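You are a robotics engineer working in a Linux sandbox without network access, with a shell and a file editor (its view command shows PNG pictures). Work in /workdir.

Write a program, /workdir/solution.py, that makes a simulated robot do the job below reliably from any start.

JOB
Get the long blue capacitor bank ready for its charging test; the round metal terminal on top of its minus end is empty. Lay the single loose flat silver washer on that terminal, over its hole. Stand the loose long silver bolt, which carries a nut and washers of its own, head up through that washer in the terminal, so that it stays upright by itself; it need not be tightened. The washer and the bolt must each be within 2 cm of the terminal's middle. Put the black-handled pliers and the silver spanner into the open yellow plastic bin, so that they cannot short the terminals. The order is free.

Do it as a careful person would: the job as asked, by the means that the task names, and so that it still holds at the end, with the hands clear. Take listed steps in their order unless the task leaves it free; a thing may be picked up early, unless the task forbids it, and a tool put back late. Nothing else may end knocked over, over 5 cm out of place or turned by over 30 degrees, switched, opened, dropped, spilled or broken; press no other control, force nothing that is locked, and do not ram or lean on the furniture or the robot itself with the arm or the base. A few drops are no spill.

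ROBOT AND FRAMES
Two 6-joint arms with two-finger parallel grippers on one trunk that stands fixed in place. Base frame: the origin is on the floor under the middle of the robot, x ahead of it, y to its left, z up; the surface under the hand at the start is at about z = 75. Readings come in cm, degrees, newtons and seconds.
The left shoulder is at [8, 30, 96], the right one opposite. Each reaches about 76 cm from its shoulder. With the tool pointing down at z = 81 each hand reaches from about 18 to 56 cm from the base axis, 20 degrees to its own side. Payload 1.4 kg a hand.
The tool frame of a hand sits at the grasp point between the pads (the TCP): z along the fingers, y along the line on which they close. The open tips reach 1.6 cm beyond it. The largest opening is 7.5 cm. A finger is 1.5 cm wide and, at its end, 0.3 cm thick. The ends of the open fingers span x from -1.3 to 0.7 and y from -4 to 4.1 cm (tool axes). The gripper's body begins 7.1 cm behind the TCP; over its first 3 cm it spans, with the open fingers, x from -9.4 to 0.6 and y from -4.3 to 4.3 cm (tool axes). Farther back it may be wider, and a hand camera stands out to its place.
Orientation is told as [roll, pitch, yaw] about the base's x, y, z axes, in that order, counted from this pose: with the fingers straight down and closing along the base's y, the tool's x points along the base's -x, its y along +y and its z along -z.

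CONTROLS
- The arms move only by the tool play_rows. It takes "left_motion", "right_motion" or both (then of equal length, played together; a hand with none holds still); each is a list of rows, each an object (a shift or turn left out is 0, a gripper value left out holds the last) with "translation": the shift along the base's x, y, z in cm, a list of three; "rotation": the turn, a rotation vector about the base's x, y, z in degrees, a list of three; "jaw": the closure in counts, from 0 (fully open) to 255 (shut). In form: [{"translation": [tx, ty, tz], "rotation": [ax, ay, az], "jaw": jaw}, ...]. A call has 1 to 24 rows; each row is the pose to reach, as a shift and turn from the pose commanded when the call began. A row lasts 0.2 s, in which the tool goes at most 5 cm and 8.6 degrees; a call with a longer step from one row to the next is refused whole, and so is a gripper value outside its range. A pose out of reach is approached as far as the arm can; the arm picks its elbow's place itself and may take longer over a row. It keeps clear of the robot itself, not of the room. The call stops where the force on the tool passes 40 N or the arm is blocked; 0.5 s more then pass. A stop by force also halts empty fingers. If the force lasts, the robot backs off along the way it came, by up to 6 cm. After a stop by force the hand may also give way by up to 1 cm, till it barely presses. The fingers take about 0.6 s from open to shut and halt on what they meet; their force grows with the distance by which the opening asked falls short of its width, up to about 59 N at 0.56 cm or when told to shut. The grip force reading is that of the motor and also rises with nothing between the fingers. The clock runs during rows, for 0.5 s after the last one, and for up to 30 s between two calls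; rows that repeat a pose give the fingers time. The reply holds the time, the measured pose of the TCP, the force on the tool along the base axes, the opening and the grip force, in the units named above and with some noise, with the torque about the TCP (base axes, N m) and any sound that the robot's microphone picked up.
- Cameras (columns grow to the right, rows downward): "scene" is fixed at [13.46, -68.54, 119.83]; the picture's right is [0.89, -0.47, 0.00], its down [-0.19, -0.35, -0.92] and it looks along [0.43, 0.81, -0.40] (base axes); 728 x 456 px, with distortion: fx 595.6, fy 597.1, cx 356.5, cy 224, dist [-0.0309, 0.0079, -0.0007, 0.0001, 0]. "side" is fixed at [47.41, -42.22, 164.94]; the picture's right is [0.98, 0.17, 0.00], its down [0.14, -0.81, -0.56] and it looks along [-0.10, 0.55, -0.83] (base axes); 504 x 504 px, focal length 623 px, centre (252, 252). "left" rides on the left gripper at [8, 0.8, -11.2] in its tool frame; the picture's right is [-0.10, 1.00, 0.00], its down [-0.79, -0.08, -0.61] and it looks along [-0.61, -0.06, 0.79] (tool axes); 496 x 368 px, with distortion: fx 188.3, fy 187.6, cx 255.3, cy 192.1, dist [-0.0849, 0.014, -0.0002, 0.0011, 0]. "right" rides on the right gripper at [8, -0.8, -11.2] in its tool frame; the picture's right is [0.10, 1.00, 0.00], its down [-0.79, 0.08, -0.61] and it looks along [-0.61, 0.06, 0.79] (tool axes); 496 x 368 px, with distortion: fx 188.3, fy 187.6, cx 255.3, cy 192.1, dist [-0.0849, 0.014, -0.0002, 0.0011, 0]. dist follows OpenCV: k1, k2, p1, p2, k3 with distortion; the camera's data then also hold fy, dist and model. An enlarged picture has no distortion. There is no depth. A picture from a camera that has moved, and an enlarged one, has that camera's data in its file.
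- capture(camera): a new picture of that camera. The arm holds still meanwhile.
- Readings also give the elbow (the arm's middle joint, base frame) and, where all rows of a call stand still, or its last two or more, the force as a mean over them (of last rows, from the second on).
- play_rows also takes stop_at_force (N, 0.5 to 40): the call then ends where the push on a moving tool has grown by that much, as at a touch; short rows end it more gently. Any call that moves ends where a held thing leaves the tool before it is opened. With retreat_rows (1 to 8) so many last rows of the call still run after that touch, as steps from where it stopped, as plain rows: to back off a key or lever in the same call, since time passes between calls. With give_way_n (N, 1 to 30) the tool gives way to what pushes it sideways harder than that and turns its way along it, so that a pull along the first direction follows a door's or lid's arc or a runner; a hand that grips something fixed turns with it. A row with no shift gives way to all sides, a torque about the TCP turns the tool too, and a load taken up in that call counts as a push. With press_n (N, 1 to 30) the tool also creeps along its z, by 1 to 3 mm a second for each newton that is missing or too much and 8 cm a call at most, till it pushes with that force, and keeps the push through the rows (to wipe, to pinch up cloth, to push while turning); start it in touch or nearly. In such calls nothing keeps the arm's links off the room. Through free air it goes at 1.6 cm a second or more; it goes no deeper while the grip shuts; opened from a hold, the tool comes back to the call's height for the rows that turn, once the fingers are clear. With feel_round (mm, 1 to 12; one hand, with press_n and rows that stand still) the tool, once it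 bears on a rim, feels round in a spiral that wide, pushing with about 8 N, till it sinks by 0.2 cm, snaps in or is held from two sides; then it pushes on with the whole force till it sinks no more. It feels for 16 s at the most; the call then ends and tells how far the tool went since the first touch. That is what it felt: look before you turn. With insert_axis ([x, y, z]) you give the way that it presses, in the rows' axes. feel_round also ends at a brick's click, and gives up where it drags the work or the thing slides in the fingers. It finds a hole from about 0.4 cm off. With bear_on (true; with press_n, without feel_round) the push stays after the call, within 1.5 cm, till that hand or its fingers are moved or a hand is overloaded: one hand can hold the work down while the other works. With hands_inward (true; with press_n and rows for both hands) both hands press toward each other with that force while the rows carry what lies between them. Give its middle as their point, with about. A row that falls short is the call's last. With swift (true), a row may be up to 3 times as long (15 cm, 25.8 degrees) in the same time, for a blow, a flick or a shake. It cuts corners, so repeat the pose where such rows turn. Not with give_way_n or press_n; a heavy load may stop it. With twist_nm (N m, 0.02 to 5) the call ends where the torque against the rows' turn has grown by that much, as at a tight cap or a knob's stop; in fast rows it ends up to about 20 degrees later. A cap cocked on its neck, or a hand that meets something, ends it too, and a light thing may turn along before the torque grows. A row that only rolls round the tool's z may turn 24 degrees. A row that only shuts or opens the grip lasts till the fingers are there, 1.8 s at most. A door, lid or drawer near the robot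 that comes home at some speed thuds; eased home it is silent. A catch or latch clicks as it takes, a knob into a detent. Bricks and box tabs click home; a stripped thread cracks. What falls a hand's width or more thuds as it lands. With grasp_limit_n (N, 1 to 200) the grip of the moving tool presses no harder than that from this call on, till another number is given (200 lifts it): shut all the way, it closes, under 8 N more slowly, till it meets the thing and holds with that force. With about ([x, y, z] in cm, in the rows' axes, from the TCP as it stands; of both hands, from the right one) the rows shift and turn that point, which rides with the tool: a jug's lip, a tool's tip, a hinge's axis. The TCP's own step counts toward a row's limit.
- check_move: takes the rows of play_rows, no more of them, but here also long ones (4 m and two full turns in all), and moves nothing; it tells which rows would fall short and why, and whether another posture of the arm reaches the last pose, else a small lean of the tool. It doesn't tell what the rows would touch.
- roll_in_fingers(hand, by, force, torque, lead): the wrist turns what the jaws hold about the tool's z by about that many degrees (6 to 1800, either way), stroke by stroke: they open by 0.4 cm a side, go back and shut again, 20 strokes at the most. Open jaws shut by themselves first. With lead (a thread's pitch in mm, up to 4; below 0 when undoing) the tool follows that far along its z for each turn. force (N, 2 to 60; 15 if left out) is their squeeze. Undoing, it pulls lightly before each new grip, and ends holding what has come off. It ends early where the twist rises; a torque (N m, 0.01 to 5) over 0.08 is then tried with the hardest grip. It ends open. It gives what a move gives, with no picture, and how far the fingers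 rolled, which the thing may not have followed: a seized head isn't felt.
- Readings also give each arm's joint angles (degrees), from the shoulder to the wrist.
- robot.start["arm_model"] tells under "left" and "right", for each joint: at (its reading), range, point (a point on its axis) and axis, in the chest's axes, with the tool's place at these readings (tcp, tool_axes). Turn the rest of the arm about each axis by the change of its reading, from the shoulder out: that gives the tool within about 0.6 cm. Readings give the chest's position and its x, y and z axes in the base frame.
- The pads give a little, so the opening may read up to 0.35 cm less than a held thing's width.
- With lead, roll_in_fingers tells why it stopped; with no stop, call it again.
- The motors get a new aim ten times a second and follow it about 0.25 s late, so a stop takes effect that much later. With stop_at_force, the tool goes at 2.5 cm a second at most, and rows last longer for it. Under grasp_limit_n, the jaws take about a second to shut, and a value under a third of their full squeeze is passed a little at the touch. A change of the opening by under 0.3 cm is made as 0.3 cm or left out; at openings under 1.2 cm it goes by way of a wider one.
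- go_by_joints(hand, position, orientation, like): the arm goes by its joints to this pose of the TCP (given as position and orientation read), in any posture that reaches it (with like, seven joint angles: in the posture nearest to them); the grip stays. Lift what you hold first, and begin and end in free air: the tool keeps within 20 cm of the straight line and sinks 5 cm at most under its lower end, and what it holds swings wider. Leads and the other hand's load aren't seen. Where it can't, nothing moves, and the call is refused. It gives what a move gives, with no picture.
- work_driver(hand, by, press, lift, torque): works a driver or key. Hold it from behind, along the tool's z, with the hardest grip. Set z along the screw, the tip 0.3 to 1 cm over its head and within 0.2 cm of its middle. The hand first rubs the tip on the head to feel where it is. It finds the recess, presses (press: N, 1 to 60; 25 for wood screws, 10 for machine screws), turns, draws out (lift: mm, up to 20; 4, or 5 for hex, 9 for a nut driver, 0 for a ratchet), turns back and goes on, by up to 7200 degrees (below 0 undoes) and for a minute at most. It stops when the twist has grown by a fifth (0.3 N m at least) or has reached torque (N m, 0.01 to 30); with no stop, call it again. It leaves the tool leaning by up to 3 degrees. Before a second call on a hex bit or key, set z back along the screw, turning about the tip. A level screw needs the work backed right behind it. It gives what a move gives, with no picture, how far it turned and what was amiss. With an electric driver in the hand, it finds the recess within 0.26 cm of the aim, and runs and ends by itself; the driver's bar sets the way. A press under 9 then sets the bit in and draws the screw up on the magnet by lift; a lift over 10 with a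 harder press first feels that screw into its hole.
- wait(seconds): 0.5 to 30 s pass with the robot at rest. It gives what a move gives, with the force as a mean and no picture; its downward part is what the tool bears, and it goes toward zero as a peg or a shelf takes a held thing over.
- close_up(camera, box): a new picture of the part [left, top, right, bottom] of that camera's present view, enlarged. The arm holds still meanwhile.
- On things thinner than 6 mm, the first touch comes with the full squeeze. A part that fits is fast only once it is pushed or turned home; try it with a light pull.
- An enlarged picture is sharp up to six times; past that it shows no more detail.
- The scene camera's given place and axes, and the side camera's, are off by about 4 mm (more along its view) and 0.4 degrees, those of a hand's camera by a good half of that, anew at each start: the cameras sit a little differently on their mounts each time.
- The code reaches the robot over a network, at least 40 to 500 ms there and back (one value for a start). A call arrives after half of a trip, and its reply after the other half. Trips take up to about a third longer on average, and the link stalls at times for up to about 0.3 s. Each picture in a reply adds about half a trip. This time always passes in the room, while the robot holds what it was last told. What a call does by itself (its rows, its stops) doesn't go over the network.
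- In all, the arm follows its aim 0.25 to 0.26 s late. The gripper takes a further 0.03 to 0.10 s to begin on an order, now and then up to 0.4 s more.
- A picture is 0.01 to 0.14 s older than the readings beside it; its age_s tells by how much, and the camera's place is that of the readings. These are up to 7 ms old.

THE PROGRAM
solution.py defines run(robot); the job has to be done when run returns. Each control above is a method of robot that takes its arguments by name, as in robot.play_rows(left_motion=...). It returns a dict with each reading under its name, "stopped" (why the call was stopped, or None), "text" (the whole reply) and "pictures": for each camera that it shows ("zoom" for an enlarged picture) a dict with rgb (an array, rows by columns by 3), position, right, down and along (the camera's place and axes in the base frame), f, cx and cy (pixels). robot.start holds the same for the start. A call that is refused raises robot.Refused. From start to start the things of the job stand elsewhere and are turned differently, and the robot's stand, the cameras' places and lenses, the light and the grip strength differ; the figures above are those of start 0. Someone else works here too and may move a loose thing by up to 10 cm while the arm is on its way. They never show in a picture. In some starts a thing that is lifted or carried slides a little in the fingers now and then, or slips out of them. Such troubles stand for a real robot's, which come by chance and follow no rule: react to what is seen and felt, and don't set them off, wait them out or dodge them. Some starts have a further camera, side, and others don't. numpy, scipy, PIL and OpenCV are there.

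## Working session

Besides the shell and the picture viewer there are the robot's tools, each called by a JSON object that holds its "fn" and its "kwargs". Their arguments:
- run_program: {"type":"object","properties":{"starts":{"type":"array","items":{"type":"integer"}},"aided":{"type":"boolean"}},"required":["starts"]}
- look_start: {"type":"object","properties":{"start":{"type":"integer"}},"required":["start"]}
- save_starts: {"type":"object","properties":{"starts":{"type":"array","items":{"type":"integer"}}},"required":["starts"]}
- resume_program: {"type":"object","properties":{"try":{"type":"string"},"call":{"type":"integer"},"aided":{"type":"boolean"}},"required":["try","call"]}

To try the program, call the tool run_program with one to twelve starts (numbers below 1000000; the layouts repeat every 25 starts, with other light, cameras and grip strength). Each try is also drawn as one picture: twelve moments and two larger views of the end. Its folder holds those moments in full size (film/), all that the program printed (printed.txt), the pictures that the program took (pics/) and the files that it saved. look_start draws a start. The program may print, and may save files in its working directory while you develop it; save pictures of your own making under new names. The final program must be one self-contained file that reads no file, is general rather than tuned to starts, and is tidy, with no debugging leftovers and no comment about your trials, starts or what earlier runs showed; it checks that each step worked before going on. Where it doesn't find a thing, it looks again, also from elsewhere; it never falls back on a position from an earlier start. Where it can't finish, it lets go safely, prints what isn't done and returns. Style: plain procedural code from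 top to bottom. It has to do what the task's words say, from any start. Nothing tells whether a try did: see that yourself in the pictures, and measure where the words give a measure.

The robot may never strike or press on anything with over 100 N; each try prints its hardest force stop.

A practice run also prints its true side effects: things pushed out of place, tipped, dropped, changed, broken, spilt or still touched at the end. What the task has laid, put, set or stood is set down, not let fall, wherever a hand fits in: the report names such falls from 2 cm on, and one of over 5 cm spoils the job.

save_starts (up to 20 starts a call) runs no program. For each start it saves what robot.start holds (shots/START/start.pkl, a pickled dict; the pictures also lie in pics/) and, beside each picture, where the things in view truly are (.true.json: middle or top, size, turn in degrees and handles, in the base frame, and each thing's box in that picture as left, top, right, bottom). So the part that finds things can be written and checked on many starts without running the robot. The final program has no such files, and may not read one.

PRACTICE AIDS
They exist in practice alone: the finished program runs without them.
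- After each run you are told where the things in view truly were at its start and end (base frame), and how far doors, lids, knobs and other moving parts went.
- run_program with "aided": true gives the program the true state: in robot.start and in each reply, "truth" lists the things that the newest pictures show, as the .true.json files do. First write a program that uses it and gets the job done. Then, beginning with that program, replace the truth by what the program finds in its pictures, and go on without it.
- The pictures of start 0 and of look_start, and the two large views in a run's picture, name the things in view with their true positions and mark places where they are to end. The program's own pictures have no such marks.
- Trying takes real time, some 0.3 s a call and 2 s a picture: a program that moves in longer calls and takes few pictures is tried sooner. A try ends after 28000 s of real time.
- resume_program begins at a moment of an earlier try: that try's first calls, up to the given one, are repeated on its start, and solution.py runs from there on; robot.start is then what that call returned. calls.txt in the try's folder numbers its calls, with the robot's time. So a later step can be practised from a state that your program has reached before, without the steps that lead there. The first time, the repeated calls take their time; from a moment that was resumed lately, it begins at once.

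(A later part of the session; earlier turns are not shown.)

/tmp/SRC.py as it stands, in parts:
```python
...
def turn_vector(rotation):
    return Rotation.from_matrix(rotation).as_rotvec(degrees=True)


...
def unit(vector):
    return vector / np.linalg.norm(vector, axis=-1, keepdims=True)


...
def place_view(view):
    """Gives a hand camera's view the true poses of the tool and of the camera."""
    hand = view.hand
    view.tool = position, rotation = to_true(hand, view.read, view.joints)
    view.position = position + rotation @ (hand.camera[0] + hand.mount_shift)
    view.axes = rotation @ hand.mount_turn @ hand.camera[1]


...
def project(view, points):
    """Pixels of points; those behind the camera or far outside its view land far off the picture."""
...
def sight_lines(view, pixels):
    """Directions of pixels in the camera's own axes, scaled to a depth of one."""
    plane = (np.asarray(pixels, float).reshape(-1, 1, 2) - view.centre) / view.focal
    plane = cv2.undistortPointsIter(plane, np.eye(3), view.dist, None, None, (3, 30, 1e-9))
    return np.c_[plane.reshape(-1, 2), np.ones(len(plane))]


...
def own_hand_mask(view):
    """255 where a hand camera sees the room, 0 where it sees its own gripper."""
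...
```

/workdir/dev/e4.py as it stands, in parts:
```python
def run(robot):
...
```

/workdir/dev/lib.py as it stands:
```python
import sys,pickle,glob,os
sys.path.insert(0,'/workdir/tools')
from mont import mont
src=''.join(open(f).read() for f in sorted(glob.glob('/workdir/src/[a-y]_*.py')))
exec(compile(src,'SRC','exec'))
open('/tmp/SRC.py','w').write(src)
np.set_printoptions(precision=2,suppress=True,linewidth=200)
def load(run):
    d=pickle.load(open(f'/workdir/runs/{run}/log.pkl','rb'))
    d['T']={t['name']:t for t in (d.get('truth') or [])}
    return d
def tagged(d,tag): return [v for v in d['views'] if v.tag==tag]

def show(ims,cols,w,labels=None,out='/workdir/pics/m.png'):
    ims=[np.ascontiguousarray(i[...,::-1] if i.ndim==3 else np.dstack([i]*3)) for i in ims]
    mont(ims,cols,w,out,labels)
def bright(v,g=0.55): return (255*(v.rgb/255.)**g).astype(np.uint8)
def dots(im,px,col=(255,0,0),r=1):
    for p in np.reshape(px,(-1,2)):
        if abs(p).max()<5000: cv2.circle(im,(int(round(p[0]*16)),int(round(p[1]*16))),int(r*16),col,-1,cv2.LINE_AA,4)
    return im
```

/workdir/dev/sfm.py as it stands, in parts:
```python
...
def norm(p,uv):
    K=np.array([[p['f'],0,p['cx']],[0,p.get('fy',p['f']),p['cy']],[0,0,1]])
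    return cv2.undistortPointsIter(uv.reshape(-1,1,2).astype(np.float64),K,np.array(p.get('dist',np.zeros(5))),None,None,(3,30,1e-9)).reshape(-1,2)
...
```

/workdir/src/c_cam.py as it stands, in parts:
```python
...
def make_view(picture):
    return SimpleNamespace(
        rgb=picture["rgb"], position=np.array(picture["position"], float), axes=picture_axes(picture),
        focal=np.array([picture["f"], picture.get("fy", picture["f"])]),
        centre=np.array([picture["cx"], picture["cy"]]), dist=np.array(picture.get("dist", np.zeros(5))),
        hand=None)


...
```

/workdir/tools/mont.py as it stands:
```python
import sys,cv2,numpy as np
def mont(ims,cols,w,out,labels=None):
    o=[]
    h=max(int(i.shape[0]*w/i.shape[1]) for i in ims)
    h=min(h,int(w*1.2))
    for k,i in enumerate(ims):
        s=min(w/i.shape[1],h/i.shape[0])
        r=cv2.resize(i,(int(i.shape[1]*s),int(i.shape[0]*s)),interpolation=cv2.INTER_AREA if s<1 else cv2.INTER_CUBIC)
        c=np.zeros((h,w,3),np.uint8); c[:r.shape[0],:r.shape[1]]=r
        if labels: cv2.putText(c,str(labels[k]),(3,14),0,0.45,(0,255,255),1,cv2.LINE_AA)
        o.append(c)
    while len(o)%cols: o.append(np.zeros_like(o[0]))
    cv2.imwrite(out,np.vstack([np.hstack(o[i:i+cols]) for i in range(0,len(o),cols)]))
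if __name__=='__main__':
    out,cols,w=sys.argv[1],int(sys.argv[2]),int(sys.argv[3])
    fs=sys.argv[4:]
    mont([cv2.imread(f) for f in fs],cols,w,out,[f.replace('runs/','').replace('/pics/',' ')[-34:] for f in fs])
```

{"fn": "run_program", "kwargs": {"starts": [3,8,11,14,17], "aided": true}}

```text
start 3: the program ran to its end; ended at 117 s after 88 calls; force stops 0; side effects: none; picture: runs/008_start3/film.png
truly, at the start (base frame, cm): washer middle [58.0, 10.0, 75.1], turned -90.0 degrees; supercapacitor bank middle [48.5, 34.9, 82.1], turned -82.0 degrees; minus terminal bolt middle [39.0, 25.0, 78.4], turned -90.0 degrees; pliers middle [43.8, 10.1, 75.6], turned 81.0 degrees; parts bin middle [58.0, -12.0, 81.2], turned -90.0 degrees; spanner middle [38.2, -10.0, 75.4], turned 83.0 degrees; minus terminal nut middle [39.0, 25.0, 76.5], turned to 90.0 degrees (shut 0.0, open 12470.0); minus terminal washer middle [39.0, 25.0, 75.8], slid to -0.02 (shut 0.0, open 4.3); marker pen middle [52.0, -34.0, 75.9], turned 7.0 degrees; pen middle [50.0, -41.0, 75.5], turned -6.0 degrees; plus terminal washer middle [46.3, 50.6, 89.4], slid to -0.0 (shut 0.0, open 2.7); plus spring washer middle [46.3, 50.6, 89.6], slid to 0.03 (shut 0.0, open 2.8); plus terminal nut middle [46.3, 50.6, 90.0], turned to 90.0 degrees (shut 0.0, open 7862.0); plus terminal bolt middle [46.3, 50.6, 91.1], turned -82.0 degrees; adapter minus wire middle [58.0, 36.6, 75.2]; pliers handle middle [41.7, 10.3, 75.6], turned to 5.0 degrees (shut 0.0, open 34.0)
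truly, at the end (base frame, cm): washer middle [58.0, 10.0, 75.1], turned -90.0 degrees; supercapacitor bank middle [48.5, 34.9, 82.1], turned -82.0 degrees; minus terminal bolt middle [39.0, 25.0, 78.4], turned -90.0 degrees; pliers middle [43.8, 10.1, 75.6], turned 81.0 degrees; parts bin middle [58.0, -12.0, 81.2], turned -90.0 degrees; spanner middle [38.2, -10.0, 75.4], turned 83.0 degrees; minus terminal nut middle [39.0, 25.0, 76.5], turned to 90.0 degrees (shut 0.0, open 12470.0); plus terminal bolt middle [46.3, 50.6, 91.1], turned -82.0 degrees; minus terminal washer middle [39.0, 25.0, 75.8], slid to -0.02 (shut 0.0, open 4.3); plus terminal nut middle [46.3, 50.6, 90.0], turned to 90.0 degrees (shut 0.0, open 7862.0); plus terminal washer middle [46.3, 50.6, 89.4], slid to -0.0 (shut 0.0, open 2.7); pen middle [50.0, -41.0, 75.5], turned -6.0 degrees; marker pen middle [52.0, -34.0, 75.9], turned 7.0 degrees; pliers handle middle [41.7, 10.3, 75.6], turned to 5.0 degrees (shut 0.0, open 34.0); adapter minus wire middle [58.0, 36.6, 75.2]; adapter plus wire middle [56.4, 44.0, 75.4]
truly, parts that move: minus terminal nut turns from 0 (shut) to 12470 (open) degrees: 90 at the start, 90 to 90 on the way, 90 at the end; minus terminal washer slides from 0 (shut) to 43 (open) mm: -0.2 at the start, -0.2 to -0.2 on the way, -0.2 at the end; plus terminal washer slides from 0 (shut) to 27 (open) mm: -0 at the start, -0 to -0 on the way, -0 at the end; plus spring washer slides from 0 (shut) to 28 (open) mm: 0.3 at the start, 0.3 to 0.3 on the way, 0.3 at the end; plus terminal nut turns from 0 (shut) to 7862 (open) degrees: 90 at the start, 90 to 90 on the way, 90 at the end; pliers handle turns from 0 (shut) to 34 (open) degrees: 5 at the start, 5 to 5 on the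 way, 5 at the end; black alligator clip lever turns from 0 (shut) to 38 (open) degrees: -0 at the start, -0 to -0 on the way, -0 at the end; minus spring washer slides from 0 (shut) to 44 (open) mm: 0.3 at the start, 0.3 to 0.3 on the way, 0.3 at the end
[705, 672]
[-0.57  0.12  0.29 -5.66 -1.29  0.39] [ 0.    0.47 -0.16  0.33  1.48  0.  ] [ 0.13  0.14 -0.22] [ 0.12 -0.08 -0.03] [-2.22  0.13  0.73]
[-0.55  0.36  0.26  2.12 -1.   -2.28] [0.   0.32 0.29 1.42 1.62 0.  ] [-0.07  0.29 -0.08] [-0.12 -0.36 -0.08] [1.21 0.13 0.28]

start 8: the program ran to its end; ended at 102 s after 88 calls; force stops 0; side effects: none; picture: runs/008_start8/film.png
truly, at the start (base frame, cm): washer middle [53.0, 5.0, 75.1], turned -90.0 degrees; supercapacitor bank middle [43.5, 29.9, 82.1], turned -82.0 degrees; minus terminal bolt middle [34.0, 20.0, 78.4], turned -90.0 degrees; pliers middle [33.7, 6.5, 75.6], turned 90.0 degrees; parts bin middle [54.3, -13.2, 81.2], turned 89.0 degrees; spanner middle [35.6, -13.2, 75.4], turned 94.0 degrees; minus terminal nut middle [34.0, 20.0, 76.5], turned to 90.0 degrees (shut 0.0, open 12470.0); minus terminal washer middle [34.0, 20.0, 75.8], slid to -0.02 (shut 0.0, open 4.3); marker pen middle [47.0, -39.0, 75.9], turned 7.0 degrees; plus terminal washer middle [41.3, 45.6, 89.4], slid to -0.0 (shut 0.0, open 2.7); plus spring washer middle [41.3, 45.6, 89.6], slid to 0.03 (shut 0.0, open 2.8); plus terminal nut middle [41.3, 45.6, 90.0], turned to 90.0 degrees (shut 0.0, open 7862.0); plus terminal bolt middle [41.3, 45.6, 91.1], turned -82.0 degrees; pen middle [45.0, -46.0, 75.5], turned -6.0 degrees; glass fuse middle [57.0, -28.5, 75.3], turned -65.0 degrees; ceramic fuse middle [61.0, -29.7, 75.3], turned -105.0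 degrees
truly, at the end (base frame, cm): washer middle [53.0, 5.0, 75.1], turned -90.0 degrees; supercapacitor bank middle [43.5, 29.9, 82.1], turned -82.0 degrees; minus terminal bolt middle [34.0, 20.0, 78.4], turned -90.0 degrees; pliers middle [33.7, 6.5, 75.6], turned 90.0 degrees; parts bin middle [54.3, -13.2, 81.2], turned 89.0 degrees; spanner middle [35.6, -13.2, 75.4], turned 94.0 degrees; plus terminal bolt middle [41.3, 45.6, 91.1], turned -82.0 degrees; plus terminal nut middle [41.3, 45.6, 90.0], turned to 90.0 degrees (shut 0.0, open 7862.0); plus terminal washer middle [41.3, 45.6, 89.4], slid to -0.0 (shut 0.0, open 2.7); minus terminal nut middle [34.0, 20.0, 76.5], turned to 90.0 degrees (shut 0.0, open 12470.0); minus terminal washer middle [34.0, 20.0, 75.8], slid to -0.02 (shut 0.0, open 4.3); marker pen middle [47.0, -39.0, 75.9], turned 7.0 degrees; pen middle [45.0, -46.0, 75.5], turned -6.0 degrees; adapter plus wire middle [51.4, 39.0, 75.4]; unmarked bare wire end middle [48.9, 20.4, 75.1], turned -90.0 degrees; adapter minus wire middle [53.0, 31.6, 75.2]
truly, parts that move: minus terminal nut turns from 0 (shut) to 12470 (open) degrees: 90 at the start, 90 to 90 on the way, 90 at the end; minus terminal washer slides from 0 (shut) to 43 (open) mm: -0.2 at the start, -0.2 to -0.2 on the way, -0.2 at the end; plus terminal washer slides from 0 (shut) to 27 (open) mm: -0 at the start, -0 to -0 on the way, -0 at the end; plus spring washer slides from 0 (shut) to 28 (open) mm: 0.3 at the start, 0.3 to 0.3 on the way, 0.3 at the end; plus terminal nut turns from 0 (shut) to 7862 (open) degrees: 90 at the start, 90 to 90 on the way, 90 at the end; pliers handle turns from 0 (shut) to 34 (open) degrees: 4.6 at the start, 4.6 to 4.6 on the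 way, 4.6 at the end; black alligator clip lever turns from 0 (shut) to 38 (open) degrees: -0 at the start, -0 to -0 on the way, -0 at the end; multimeter range dial turns from 0 (shut) to 180 (open) degrees: 54 at the start, 54 to 54 on the way, 54 at the end
[734, 397]
[ 0.13 -0.31  0.24 -2.32  1.47 -1.8 ] [0.   0.22 0.25 1.05 1.45 0.  ] [ 0.07  0.18 -0.16] [-0.13 -0.01 -0.03] [-0.82 -0.52  0.22]
[-0.08 -0.1   0.46 -0.83  0.25 -0.52] [0.   0.23 0.69 1.9  1.37 0.  ] [ 0.05  0.05 -0.13] [ 0.03 -0.13 -0.01] [0.2  0.17 0.44]

start 11: the program ran to its end; ended at 139 s after 88 calls; force stops 0; side effects: none; picture: runs/008_start11/film.png
truly, at the start (base frame, cm): washer middle [53.0, 10.0, 75.1], turned -90.0 degrees; supercapacitor bank middle [43.5, 34.9, 82.1], turned -82.0 degrees; minus terminal bolt middle [34.0, 25.0, 78.4], turned -90.0 degrees; pliers middle [38.8, 10.1, 75.6], turned 81.0 degrees; parts bin middle [53.0, -12.0, 81.2], turned -90.0 degrees; spanner middle [34.8, -13.2, 75.4], turned 66.0 degrees; minus terminal nut middle [34.0, 25.0, 76.5], turned to 90.0 degrees (shut 0.0, open 12470.0); minus terminal washer middle [34.0, 25.0, 75.8], slid to -0.02 (shut 0.0, open 4.3); marker pen middle [47.0, -34.0, 75.9], turned 7.0 degrees; pen middle [45.0, -41.0, 75.5], turned -6.0 degrees; glass fuse middle [57.0, -23.5, 75.3], turned -65.0 degrees; unmarked bare wire end middle [48.9, 25.4, 75.1], turned -90.0 degrees; plus terminal washer middle [41.3, 50.6, 89.4], slid to -0.0 (shut 0.0, open 2.7); plus spring washer middle [41.3, 50.6, 89.6], slid to 0.03 (shut 0.0, open 2.8); plus terminal nut middle [41.3, 50.6, 90.0], turned to 90.0 degrees (shut 0.0, open 7862.0); plus terminal bolt middle [41.3, 50.6, 91.1],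 turned -82.0 degrees
truly, at the end (base frame, cm): washer middle [53.0, 10.0, 75.1], turned -90.0 degrees; supercapacitor bank middle [43.5, 34.9, 82.1], turned -82.0 degrees; minus terminal bolt middle [34.0, 25.0, 78.4], turned -90.0 degrees; pliers middle [38.8, 10.1, 75.6], turned 81.0 degrees; parts bin middle [53.0, -12.0, 81.2], turned -90.0 degrees; spanner middle [34.8, -13.2, 75.4], turned 66.0 degrees; plus terminal bolt middle [41.3, 50.6, 91.1], turned -82.0 degrees; plus terminal nut middle [41.3, 50.6, 90.0], turned to 90.0 degrees (shut 0.0, open 7862.0); plus terminal washer middle [41.3, 50.6, 89.4], slid to -0.0 (shut 0.0, open 2.7); minus terminal nut middle [34.0, 25.0, 76.5], turned to 90.0 degrees (shut 0.0, open 12470.0); minus terminal washer middle [34.0, 25.0, 75.8], slid to -0.02 (shut 0.0, open 4.3); pen middle [45.0, -41.0, 75.5], turned -6.0 degrees; marker pen middle [47.0, -34.0, 75.9], turned 7.0 degrees; unmarked bare wire end middle [48.9, 25.4, 75.1], turned -90.0 degrees; pliers handle middle [36.7, 10.3, 75.6], turned to 5.0 degrees (shut 0.0, open 34.0); adapter minus wire middle [53.0, 36.6, 75.2]
truly, parts that move: minus terminal nut turns from 0 (shut) to 12470 (open) degrees: 90 at the start, 90 to 90 on the way, 90 at the end; minus terminal washer slides from 0 (shut) to 43 (open) mm: -0.2 at the start, -0.2 to -0.2 on the way, -0.2 at the end; plus terminal washer slides from 0 (shut) to 27 (open) mm: -0 at the start, -0 to -0 on the way, -0 at the end; plus spring washer slides from 0 (shut) to 28 (open) mm: 0.3 at the start, 0.3 to 0.3 on the way, 0.3 at the end; plus terminal nut turns from 0 (shut) to 7862 (open) degrees: 90 at the start, 90 to 90 on the way, 90 at the end; pliers handle turns from 0 (shut) to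 34 (open) degrees: 5 at the start, 5 to 5 on the way, 5 at the end; black alligator clip lever turns from 0 (shut) to 38 (open) degrees: -0 at the start, -0 to -0 on the way, -0 at the end; multimeter range dial turns from 0 (shut) to 180 (open) degrees: 54 at the start, 54 to 54 on the way, 54 at the end
[632, 574]
[-0.57 -0.22  0.27  3.23 -2.97  3.64] [0.   0.29 0.57 2.21 1.31 0.  ] [ 0.19  0.18 -0.22] [-0.12 -0.24 -0.05] [1.79 0.97 0.01]
[-0.11  0.08 -0.04  2.17  0.35 -1.85] [0.   0.3  0.6  2.09 1.45 0.  ] [ 0.09  0.13 -0.16] [-0.   -0.12 -0.04] [ 1.03  0.24 -0.03]

start 14: the program ran to its end; ended at 104 s after 88 calls; force stops 0; side effects: none; picture: runs/008_start14/film.png
truly, at the start (base frame, cm): washer middle [53.0, 5.0, 75.1], turned -90.0 degrees; supercapacitor bank middle [43.5, 29.9, 82.1], turned -82.0 degrees; minus terminal bolt middle [34.0, 20.0, 78.4], turned -90.0 degrees; pliers middle [38.8, 5.1, 75.6], turned 81.0 degrees; parts bin middle [52.9, -14.7, 81.2], turned -96.0 degrees; spanner middle [36.0, -14.0, 75.4], turned -90.0 degrees; minus terminal nut middle [34.0, 20.0, 76.5], turned to 90.0 degrees (shut 0.0, open 12470.0); minus terminal washer middle [34.0, 20.0, 75.8], slid to -0.02 (shut 0.0, open 4.3); marker pen middle [47.0, -39.0, 75.9], turned 7.0 degrees; plus terminal washer middle [41.3, 45.6, 89.4], slid to -0.0 (shut 0.0, open 2.7); plus spring washer middle [41.3, 45.6, 89.6], slid to 0.03 (shut 0.0, open 2.8); plus terminal nut middle [41.3, 45.6, 90.0], turned to 90.0 degrees (shut 0.0, open 7862.0); plus terminal bolt middle [41.3, 45.6, 91.1], turned -82.0 degrees; pen middle [45.0, -46.0, 75.5], turned -6.0 degrees; glass fuse middle [57.0, -28.5, 75.3], turned -65.0 degrees; unmarked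 bare wire end middle [48.9, 20.4, 75.1], turned -90.0 degrees
truly, at the end (base frame, cm): washer middle [53.0, 5.0, 75.1], turned -90.0 degrees; supercapacitor bank middle [43.5, 29.9, 82.1], turned -82.0 degrees; minus terminal bolt middle [34.0, 20.0, 78.4], turned -90.0 degrees; pliers middle [38.8, 5.1, 75.6], turned 81.0 degrees; parts bin middle [52.9, -14.7, 81.2], turned -96.0 degrees; spanner middle [36.0, -14.0, 75.4], turned -90.0 degrees; plus terminal bolt middle [41.3, 45.6, 91.1], turned -82.0 degrees; plus terminal nut middle [41.3, 45.6, 90.0], turned to 90.0 degrees (shut 0.0, open 7862.0); plus spring washer middle [41.3, 45.6, 89.6], slid to 0.03 (shut 0.0, open 2.8); plus terminal washer middle [41.3, 45.6, 89.4], slid to -0.0 (shut 0.0, open 2.7); minus terminal nut middle [34.0, 20.0, 76.5], turned to 90.0 degrees (shut 0.0, open 12470.0); minus terminal washer middle [34.0, 20.0, 75.8], slid to -0.02 (shut 0.0, open 4.3); marker pen middle [47.0, -39.0, 75.9], turned 7.0 degrees; pen middle [45.0, -46.0, 75.5], turned -6.0 degrees; adapter plus wire middle [51.4, 39.0, 75.4]; unmarked bare wire end middle [48.9, 20.4, 75.1], turned -90.0 degrees
truly, parts that move: minus terminal nut turns from 0 (shut) to 12470 (open) degrees: 90 at the start, 90 to 90 on the way, 90 at the end; minus terminal washer slides from 0 (shut) to 43 (open) mm: -0.2 at the start, -0.2 to -0.2 on the way, -0.2 at the end; plus terminal washer slides from 0 (shut) to 27 (open) mm: -0 at the start, -0 to -0 on the way, -0 at the end; plus spring washer slides from 0 (shut) to 28 (open) mm: 0.3 at the start, 0.3 to 0.3 on the way, 0.3 at the end; plus terminal nut turns from 0 (shut) to 7862 (open) degrees: 90 at the start, 90 to 90 on the way, 90 at the end; pliers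 handle turns from 0 (shut) to 34 (open) degrees: 5 at the start, 5 to 5 on the way, 5 at the end; black alligator clip lever turns from 0 (shut) to 38 (open) degrees: -0 at the start, -0 to -0 on the way, -0 at the end; minus spring washer slides from 0 (shut) to 44 (open) mm: 0.3 at the start, 0.3 to 0.3 on the way, 0.3 at the end
[691, 566]
[ 0.03  0.11  0.48  1.06  0.56 -0.47] [0.   0.15 0.38 1.32 1.49 0.  ] [-0.13  0.15 -0.28] [-0.2  -0.12 -0.03] [ 0.81 -0.16  0.32]
[-0.28 -0.05  0.73 -1.04 -1.81 -0.33] [0.   0.19 0.79 1.9  1.43 0.  ] [ 0.21  0.03 -0.34] [-0.08 -0.12 -0.01] [ 0.31 -0.36  0.46]

start 17: the program ran to its end; ended at 103 s after 88 calls; force stops 0; side effects: none; picture: runs/008_start17/film.png
truly, at the start (base frame, cm): washer middle [53.0, 5.0, 75.1], turned -90.0 degrees; supercapacitor bank middle [43.5, 29.9, 82.1], turned -82.0 degrees; minus terminal bolt middle [34.0, 20.0, 78.4], turned -90.0 degrees; pliers middle [38.8, 5.1, 75.6], turned 81.0 degrees; parts bin middle [56.3, -15.7, 81.2], turned 81.0 degrees; spanner middle [33.7, -22.5, 75.4], turned -82.0 degrees; minus terminal nut middle [34.0, 20.0, 76.5], turned to 90.0 degrees (shut 0.0, open 12470.0); minus terminal washer middle [34.0, 20.0, 75.8], slid to -0.02 (shut 0.0, open 4.3); marker pen middle [47.0, -39.0, 75.9], turned 7.0 degrees; plus terminal washer middle [41.3, 45.6, 89.4], slid to -0.0 (shut 0.0, open 2.7); plus spring washer middle [41.3, 45.6, 89.6], slid to 0.03 (shut 0.0, open 2.8); plus terminal nut middle [41.3, 45.6, 90.0], turned to 90.0 degrees (shut 0.0, open 7862.0); plus terminal bolt middle [41.3, 45.6, 91.1], turned -82.0 degrees; pen middle [45.0, -46.0, 75.5], turned -6.0 degrees; glass fuse middle [57.0, -28.5, 75.3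], turned -65.0 degrees; ceramic fuse middle [61.0, -29.7, 75.3], turned -105.0 degrees
truly, at the end (base frame, cm): washer middle [53.0, 5.0, 75.1], turned -90.0 degrees; supercapacitor bank middle [43.5, 29.9, 82.1], turned -82.0 degrees; minus terminal bolt middle [34.0, 20.0, 78.4], turned -90.0 degrees; pliers middle [38.8, 5.1, 75.6], turned 81.0 degrees; parts bin middle [56.3, -15.7, 81.2], turned 81.0 degrees; spanner middle [33.7, -22.5, 75.4], turned -82.0 degrees; plus terminal bolt middle [41.3, 45.6, 91.1], turned -82.0 degrees; plus terminal nut middle [41.3, 45.6, 90.0], turned to 90.0 degrees (shut 0.0, open 7862.0); plus terminal washer middle [41.3, 45.6, 89.4], slid to -0.0 (shut 0.0, open 2.7); minus terminal nut middle [34.0, 20.0, 76.5], turned to 90.0 degrees (shut 0.0, open 12470.0); minus terminal washer middle [34.0, 20.0, 75.8], slid to -0.02 (shut 0.0, open 4.3); marker pen middle [47.0, -39.0, 75.9], turned 7.0 degrees; pen middle [45.0, -46.0, 75.5], turned -6.0 degrees; adapter plus wire middle [51.4, 39.0, 75.4]; adapter minus wire middle [53.0, 31.6, 75.2]; adapter plus wire middle [50.5, 47.3, 75.5]
truly, parts that move: minus terminal nut turns from 0 (shut) to 12470 (open) degrees: 90 at the start, 90 to 90 on the way, 90 at the end; minus terminal washer slides from 0 (shut) to 43 (open) mm: -0.2 at the start, -0.2 to -0.2 on the way, -0.2 at the end; plus terminal washer slides from 0 (shut) to 27 (open) mm: -0 at the start, -0 to -0 on the way, -0 at the end; plus spring washer slides from 0 (shut) to 28 (open) mm: 0.3 at the start, 0.3 to 0.3 on the way, 0.3 at the end; plus terminal nut turns from 0 (shut) to 7862 (open) degrees: 90 at the start, 90 to 90 on the way, 90 at the end; pliers handle turns from 0 (shut) to 34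 (open) degrees: 5 at the start, 5 to 5 on the way, 5 at the end; black alligator clip lever turns from 0 (shut) to 38 (open) degrees: -0 at the start, -0 to -0 on the way, -0 at the end; minus spring washer slides from 0 (shut) to 44 (open) mm: 0.3 at the start, 0.3 to 0.3 on the way, 0.3 at the end
[532, 525]
[-0.4  -0.1  -0.27  1.25 -1.08  0.93] [0.   0.15 0.09 1.34 1.32 0.  ] [-0.05 -0.04 -0.14] [-0.   -0.14  0.01] [ 0.35  0.27 -0.16]
[-0.54 -0.01  0.55  2.91 -1.11  1.57] [0.   0.22 0.69 1.91 1.52 0.  ] [ 0.14  0.08 -0.33] [ 0.01 -0.14 -0.02] [ 1.8  -0.2   0.16]
```

```bash
cd /workdir; cat > /tmp/a.py <<'EOF'
exec(open('/workdir/dev/lib.py').read())
RUNS=['007_start1','007_start5','007_start6','008_start3','008_start8','008_start11','008_start14','008_start17']
def local(v):
    return v.tool[1].T@v.axes
for r in RUNS[:5]:
    d=load(r)
    for name in('left','right'):
        z=[v for v in tagged(d,'tips') if v.hand.name==name][0]
        ws=[v for v in tagged(d,'survey') if v.hand.name==name]
        # sub-pixel finger edges: darkness mask of each
        out=[]
        for w in ws[5:8]:
            H,W=z.rgb.shape[:2]
            px=np.stack(np.meshgrid(np.arange(W),np.arange(H)),-1).reshape(-1,2)
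            lines=sight_lines(z,px)@local(z).T@w.tool[1].T
            uv=project(w,w.position+lines).reshape(H,W,2).astype(np.float32)
            g=cv2.remap(cv2.cvtColor(w.rgb,cv2.COLOR_RGB2GRAY).astype(np.float32),uv[...,0],uv[...,1],cv2.INTER_CUBIC)
            gz=cv2.GaussianBlur(cv2.cvtColor(z.rgb,cv2.COLOR_RGB2GRAY).astype(np.float32),(0,0),2)
            m=(gz<gz.min()+12).astype(np.uint8); m=m*(own_hand_mask(z)==0)
            band=(cv2.dilate(m,np.ones((15,15)))>0)&(cv2.erode(m,np.ones((15,15)))==0); band[280:]=0
            def mag(a): 
                a=np.hypot(cv2.Sobel(a,5,1,0),cv2.Sobel(a,5,0,1));return a/(cv2.dilate(a,np.ones((15,15)))+20)
            A,B=mag(gz),mag(cv2.GaussianBlur(g,(0,0),1))
            best=max((float((A*band*cv2.warpAffine(B,np.float32([[1,0,-dx],[0,1,-dy]]),(W,H))).sum()),dx,dy) for dx in np.arange(-4,4,.5) for dy in np.arange(-4,4,.5))
            out.append(np.array(best[1:])/(z.focal[0]/w.focal[0]))
        print(r,name,z.focal,z.centre,np.array(out).ravel(), turn_vector(local(z)@local(ws[0]).T))
EOF
python3 /tmp/a.py
```

```text
007_start1 left [656.3 656.3] [255.  255.2] [-0.29  0.   -0.29  0.   -0.29  0.  ] [-0. -0.  0.]
007_start1 right [636.1 636.1] [237.  265.2] [-0.3 -0.3 -0.3  0.  -0.3 -0.3] [-0. -0.  0.]
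007_start5 left [623.7 623.7] [261.6 267.5] [-0.3 -0.3 -0.3 -0.3 -0.3 -0.3] [-0. -0.  0.]
007_start5 right [637.5 637.5] [235.2 272.4] [-0.3 -0.3 -0.3 -0.3 -0.3 -0.3] [-0. -0. -0.]
007_start6 left [645. 645.] [243.9 261. ] [-0.29  0.   -0.29  0.   -0.29  0.  ] [-0.  0. -0.]
007_start6 right [636.1 636.1] [251.3 265.4] [-0.3 -0.3 -0.3 -0.3 -0.3  0. ] [ 0. -0. -0.]
008_start3 left [638.1 638.1] [253.  258.6] [-0.3   0.3  -0.3   0.3  -0.3   0.59] [-0.  0. -0.]
008_start3 right [631.2 631.2] [260.  271.8] [-0.3  0.3 -0.3  0.  -0.3  0.3] [-0.  0. -0.]
008_start8 left [636.5 636.5] [261.9 258.4] [-0.3  0.  -0.3  0.  -0.3  0. ] [ 0.  0. -0.]
008_start8 right [636.5 636.5] [247.6 261.8] [-0.3 -0.3 -0.3 -0.3 -0.3  0. ] [ 0.  0. -0.]
```

```bash
cd /workdir; python3 - <<'EOF'
s=open('src/c_cam.py').read()
s=s.replace('''centre=np.array([picture["cx"], picture["cy"]]), dist=np.array(picture.get("dist", np.zeros(5))),
        hand=None)''','''centre=np.array([picture["cx"], picture["cy"]]) - 0.5, dist=np.array(picture.get("dist", np.zeros(5))),
        hand=None)''')
open('src/c_cam.py','w').write(s)
s=open('dev/lib.py').read()
s=s.replace("    return d\n","""    if run[:3] in('007','008'):
        for v in d['views']: v.centre=v.centre-0.5
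    hs={}
    for v in d['views']:
        if v.hand is not None: v.hand=hs.setdefault(v.hand.name,v.hand)
    d['hands']=hs
    return d
RUNS=['007_start1','007_start5','007_start6','008_start3','008_start8','008_start11','008_start14','008_start17']
""",1)
open('dev/lib.py','w').write(s)
EOF
cat > /tmp/a.py <<'EOF'
exec(open('/workdir/dev/lib.py').read())
ims=[];lab=[]
for r in RUNS[2:4]:
    d=load(r)
    for v in tagged(d,'tips')[:3]:
        im=bright(v,.45)
        s=3
        p=project(v,v.tool[0]+v.tool[1]@[.7,v.opening/2,1.0]).astype(int)
        x0,y0=max(p[0]-70,0),max(p[1]-70,0)
        c=cv2.resize(im[y0:y0+170,x0:x0+140],None,fx=s,fy=s,interpolation=cv2.INTER_CUBIC)
        ims.append(c);lab.append(f'{v.opening}')
show(ims,6,300,lab)
EOF
python3 /tmp/a.py
```

```text
(no output)
```

View /workdir/pics/m.png

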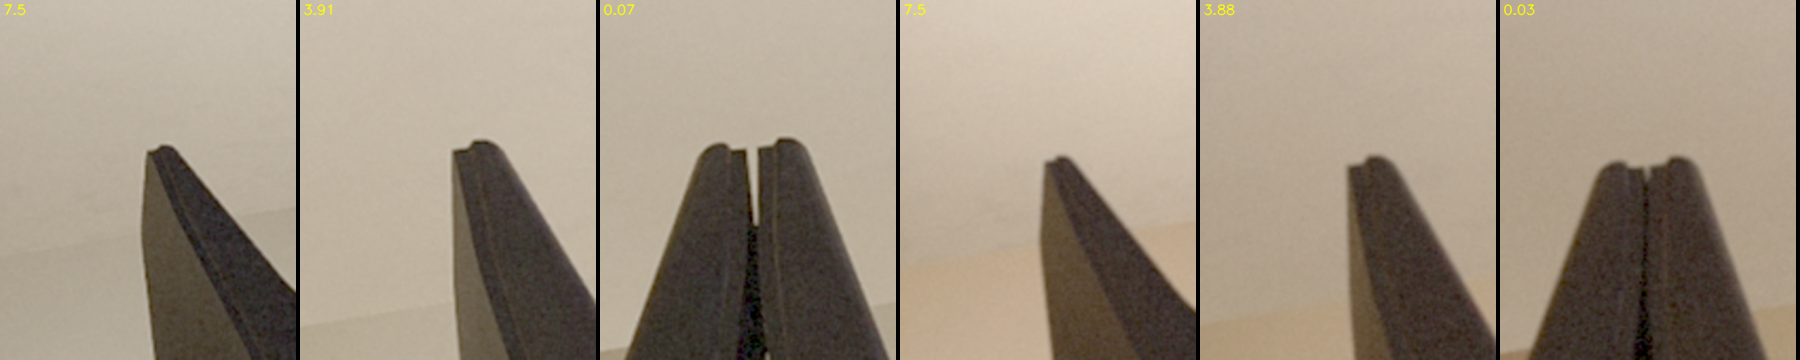

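```bash
cd /workdir; cat > src/d_fit.py <<'EOF'
# ---------------------------------------------------------------- outlines

def edge_field(rgb, blur=1.2):
    """For each pixel, how clear an edge is there, as a vector at twice the angle of its normal."""
    shade = cv2.GaussianBlur(np.sqrt(rgb.astype(np.float32) + 4), (0, 0), blur)
    dx, dy = cv2.Sobel(shade, cv2.CV_32F, 1, 0), cv2.Sobel(shade, cv2.CV_32F, 0, 1)
    field = np.dstack([(dx * dx - dy * dy).sum(2), 2 * (dx * dy).sum(2)])
    strength = np.sqrt(np.linalg.norm(field, axis=2)) + 1e-4
    peak = cv2.dilate(strength, np.ones((5, 5), np.uint8))
    grain = max(np.percentile(strength, 40), 0.1)
    return field * (1 / (peak * np.hypot(peak, 4 * grain)))[..., None]


def strokes(*lines):
    """The short strokes, as pairs of points, that make up some lines of points."""
    return np.concatenate([np.stack([line[:-1], line[1:]], axis=1) for line in lines])


def polyline(corners, counts):
    corners = np.array(corners, float)
    return np.vstack([np.linspace(a, b, count, endpoint=False)
                      for a, b, count in zip(corners, corners[1:], np.resize(counts, len(corners) - 1))] + [corners[-1:]])


def arc(view, centre, axis, radius, start=-180, end=180):
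    """Part of a circle; its angles count from the side that faces the camera."""
    across = unit(np.cross(axis, view.position - centre))
    angles = np.radians(np.linspace(start, end, (end - start) // 8 + 1))[:, None]
    return centre + radius * (np.cos(angles) * np.cross(across, axis) + np.sin(angles) * across)


def flanks(view, start, end, radius, count):
    """The two lines that bound a rod in a view."""
    across = radius * unit(np.cross(end - start, view.position - start))
    return [np.linspace(start, end, count) + side * across for side in (-1, 1)]


def outline_pixels(view, outline):
    """Middles of an outline's strokes in a view, and their normals in the form of an edge field."""
    ends = project(view, outline)
    x, y = unit(ends[:, 1] - ends[:, 0] + 1e-9).T
    return ends.mean(1), np.c_[y * y - x * x, -2 * x * y]


def sample(field, pixels):
    return cv2.remap(field, np.float32(pixels), None, cv2.INTER_LINEAR)


def fit_outline(views, outline, values, spread, masked=True):
    """Searches round the values for those with which outline(values, view) lies on the views' edges.

    Returns them, and the share of the visible outline that finds an edge.
    """
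    random = np.random.default_rng(0)
    masks = [np.float32(own_hand_mask(view) > 0 if masked else np.ones(view.rgb.shape[:2])) for view in views]
    fields = [edge_field(view.rgb) * mask[..., None] for view, mask in zip(views, masks)]
    values, steps = np.array(values, float), np.diag(np.array(spread, float))
    for count in [6000, 3000, 2000] + [1000] * 7:
        trials, scores = random.normal(size=(count, len(values))), 0
        for view, field in zip(views, fields):
            pixels, normals = outline_pixels(view, outline(values, view))
            slopes = np.array([project(view, outline(values + step / 10, view)).mean(1) - pixels for step in steps]) * 10
            blur = min(np.median(np.linalg.norm(slopes, axis=(0, 2))) / 8, 6)
            soft = cv2.GaussianBlur(field, (0, 0), blur) if blur > 0.6 else field
            found = sample(soft, pixels + np.tensordot(trials, slopes, 1))
            scores = scores + found.reshape(count, -1) @ normals.ravel()
        best = trials[np.argsort(-scores)[:40]] @ steps
        values = values + best.mean(0)
        steps = 1.3 * np.linalg.cholesky(np.cov(best.T).reshape(steps.shape) + 1e-10 * np.eye(len(values))).T
    found = seen = 0
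    for view, field, mask in zip(views, fields, masks):
        pixels, normals = outline_pixels(view, outline(values, view))
        found += (sample(field, pixels[None])[0] * normals).sum()
        seen += max(sample(mask, pixels[None]).sum(), len(pixels) / 3)
    return values, found / seen


EOF
cat > /tmp/a.py <<'EOF'
exec(open('/workdir/dev/lib.py').read())
import time,copy
D=[load(r) for r in RUNS]
G=[]
for d in D:
    for n,h in d['hands'].items():
        h.mount_shift=np.zeros(3);h.mount_turn=np.eye(3)
        vs=[v for v in tagged(d,'tips') if v.hand.name==n][:2]
        for v in vs: place_view(v);v.shift=np.zeros(3)
        G.append(vs)
# t0 t1 zcap xb zb xc  yin
M=np.array([.31,.62,1.6,-.3,1.6,-1.0,0.0,0.0])
def fingers(M,shift,v):
    t0,t1,zc,xb,zb,xc,y0,y1=M
    L=[]
    for s in(-1,1):
        ls=[polyline([(.7,t0,1.45),(.7,t1,0.2)],16),polyline([(.7,.11+y0,zc),(.7,.22+y0,zc)],5),polyline([(.6,y0,1.56),(xb,y0,zb),(xc,y1,0.7)],[8,8])]
        L+=[(l+[0,v.opening/2,0])*[1,s,1] for l in ls]
    return (strokes(*L)-shift)@v.tool[1].T+v.tool[0]
for it in range(4):
    t=time.time();S=[]
    for vs in G:
        s,q=fit_outline(vs,lambda x,v:fingers(M,x,v),vs[0].shift if it else [0,0,0],[.2]*3 if it==0 else [.04]*3,False)
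        for v in vs:v.shift=s
        S.append(np.r_[s,q])
    S=np.array(S);print(S.mean(0),S.std(0),time.time()-t)
    M,q=fit_outline(sum(G,[]),lambda x,v:fingers(x,v.shift,v),M,[.02,.03,.01,.05,.05,.05,.02,.02],False);print(M.round(3),q)
print(S)
for vs in G:
    s,q=fit_outline(vs[:1],lambda x,v:fingers(M,x,v),[0,0,0],[.2]*3,False);print(s-vs[0].shift,round(q,2),end=' | ')
ims=[]
for vs in G[:3]:
    for v in vs: ims.append(dots(bright(v),project(v,fingers(M,v.shift,v).mean(1)),r=.8))
show(ims,3,600)
EOF
python3 /tmp/a.py
```

```text
[ 0.27 -0.   -0.    0.62] [0.19 0.14 0.22 0.02] 1.701843023300171
[ 0.34  0.57  1.67 -0.29  1.57 -1.03  0.   -0.01] 0.7860276766952276
[ 0.27 -0.   -0.01  0.8 ] [0.19 0.14 0.22 0.02] 1.5304877758026123
[ 0.34  0.56  1.68 -0.34  1.58 -1.11  0.01  0.  ] 0.8098885561460839
[ 0.27 -0.   -0.01  0.81] [0.19 0.14 0.22 0.02] 1.5595107078552246
[ 0.34  0.56  1.68 -0.33  1.59 -1.12  0.01  0.  ] 0.8150205142227146
[ 0.26 -0.   -0.    0.82] [0.19 0.14 0.22 0.02] 1.5236573219299316
[ 0.34  0.56  1.68 -0.33  1.6  -1.14  0.01  0.  ] 0.8176668334409022
[[ 0.7  -0.05 -0.65  0.84]
 [ 0.3  -0.23  0.09  0.82]
 [-0.15 -0.13  0.23  0.8 ]
 [ 0.18 -0.14 -0.16  0.81]
 [ 0.31 -0.15 -0.1   0.83]
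 [ 0.2  -0.06  0.01  0.83]
 [ 0.35  0.14  0.17  0.82]
 [ 0.08  0.22  0.29  0.79]
 [ 0.27  0.12  0.15  0.84]
 [ 0.33 -0.1   0.05  0.81]
 [ 0.41  0.13 -0.09  0.77]
 [ 0.31  0.08 -0.01  0.85]
 [-0.    0.03 -0.07  0.83]
 [ 0.47  0.25 -0.2   0.8 ]
 [ 0.23 -0.11  0.3   0.78]
 [ 0.25 -0.04 -0.07  0.86]]
[0.01 0.   0.  ] 0.86 | [-0.02 -0.    0.02] 0.84 | [-0.02 -0.    0.02] 0.8 | [-0.02  0.    0.02] 0.84 | [-0.   -0.    0.02] 0.83 | [-0.01  0.    0.02] 0.84 | [ 0.   -0.    0.01] 0.84 | [-0.02 -0.    0.03] 0.85 | [ 0.01  0.   -0.  ] 0.85 | [-0.01 -0.    0.03] 0.83 | [-0.03 -0.    0.06] 0.84 | [-0.01 -0.    0.03] 0.87 | [-0.02  0.    0.04] 0.87 | [-0.02 -0.01  0.02] 0.82 | [-0.02 -0.    0.02] 0.83 | [-0.01  0.    0.01] 0.87 | 
```

View /workdir/pics/m.png

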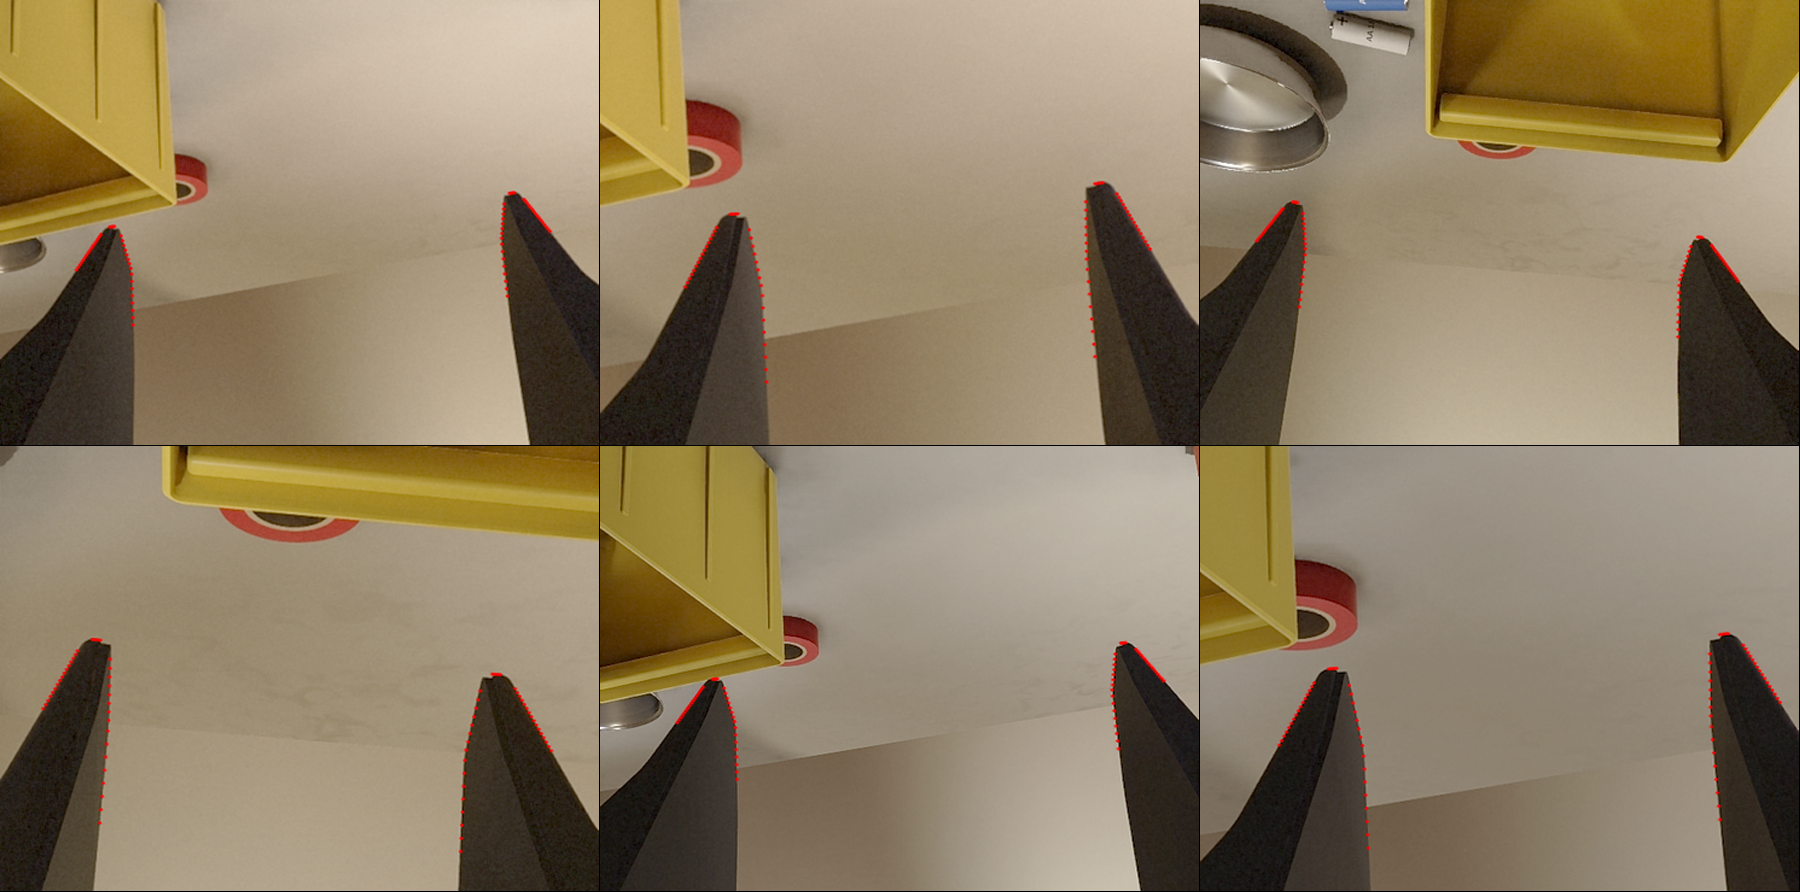

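```bash
cd /workdir; cat > /tmp/a.py <<'EOF'
exec(open('/workdir/dev/lib.py').read())
import time,copy
D=[load(r) for r in RUNS]
G=[]
for d in D:
    for n,h in d['hands'].items():
        h.mount_shift=np.zeros(3);h.mount_turn=np.eye(3)
        vs=[v for v in tagged(d,'tips') if v.hand.name==n][:3]
        for v in vs: place_view(v);v.shift=np.zeros(3)
        G.append(vs)
M=np.array([.34,.56,.43,.43,1.68,.43,-.6,1.6,-1.4,0.01,0.0,.33])
def fingers(M,shift,v):
    t0,t1,x0,x1,zc,xcap,xb,zb,xc,y0,y1,xa=M
    L=[]
    for s in(-1,1):
        ls=[polyline([(x0,t0,1.45),(x1,t1,0.2)],16),polyline([(xcap,.12,zc),(xcap,.23,zc)],6)]
        if v.opening>2: ls+=[polyline([(xa,y0,1.58),(xb,y0,zb),(xc,y1,0.7)],[8,8])]
        L+=[(l+[0,v.opening/2,0])*[1,s,1] for l in ls]
    return (strokes(*L)-shift)@v.tool[1].T+v.tool[0]
for it in range(6):
    t=time.time();S=[]
    for vs in G:
        s,q=fit_outline(vs,lambda x,v:fingers(M,x,v),vs[0].shift if it else [0,0,0],[.2]*3 if it==0 else [.04]*3,False)
        for v in vs:v.shift=s
        S.append(np.r_[s,q])
    S=np.array(S);print(S.mean(0),S.std(0),time.time()-t)
    for idx,sp in(([0,1,2,3],[.02,.02,.06,.06]),([4,5],[.04,.04]),([6,7,8,11],[.06,.06,.06,.06])):
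        def f(x,v):
            m=M.copy();m[idx]=x;return fingers(m,v.shift,v)
        M[idx],q=fit_outline(sum(G,[]),f,M[idx],sp,False)
    print(M.round(3),q)
for vs in G:
    s,q=fit_outline(vs[:1],lambda x,v:fingers(M,x,v),[0,0,0],[.25]*3,False);print(s-vs[0].shift,round(q,2),end=' | ')
EOF
python3 /tmp/a.py
```

```text
[-0.   -0.   -0.    0.72] [0.19 0.14 0.22 0.08] 2.1496737003326416
[ 0.32  0.54  0.46  0.47  1.51  0.53 -0.6   1.61 -1.39  0.01  0.    0.18] 0.7708378215312888
[-0.   -0.   -0.    0.78] [0.19 0.14 0.22 0.1 ] 2.1036839485168457
[ 0.32  0.53  0.47  0.47  1.5   0.54 -0.61  1.61 -1.39  0.01  0.    0.18] 0.77597479896753
[-0.   -0.   -0.    0.78] [0.19 0.14 0.22 0.1 ] 2.237105131149292
[ 0.31  0.53  0.47  0.47  1.5   0.54 -0.62  1.61 -1.38  0.01  0.    0.17] 0.7767380083399232
[-0.   -0.   -0.    0.78] [0.19 0.14 0.22 0.1 ] 2.2141005992889404
[ 0.31  0.53  0.47  0.47  1.5   0.54 -0.62  1.6  -1.38  0.01  0.    0.17] 0.7773054384157495
[-0.   -0.   -0.01  0.78] [0.19 0.14 0.22 0.1 ] 2.275744676589966
[ 0.31  0.53  0.47  0.48  1.5   0.54 -0.62  1.6  -1.37  0.01  0.    0.18] 0.7775886480921624
[-0.   -0.   -0.01  0.78] [0.19 0.14 0.22 0.1 ] 2.1081197261810303
[ 0.31  0.53  0.47  0.48  1.49  0.55 -0.62  1.6  -1.37  0.01  0.    0.17] 0.7779338463982309
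[ 0.02  0.   -0.02] 0.88 | [-0.01 -0.    0.02] 0.88 | [-0.01  0.    0.02] 0.86 | [-0.  0.  0.] 0.86 | [ 0.01 -0.    0.01] 0.88 | [-0.01  0.    0.02] 0.88 | [ 0.01 -0.   -0.01] 0.87 | [-0.01 -0.01  0.04] 0.87 | [0.01 0.   0.  ] 0.87 | [-0.   -0.    0.01] 0.88 | [-0.02 -0.    0.05] 0.89 | [-0.01 -0.    0.04] 0.89 | [-0.01  0.    0.04] 0.89 | [-0.   -0.    0.01] 0.85 | [-0.01 -0.    0.02] 0.87 | [ 0.   -0.    0.02] 0.89 | 
```

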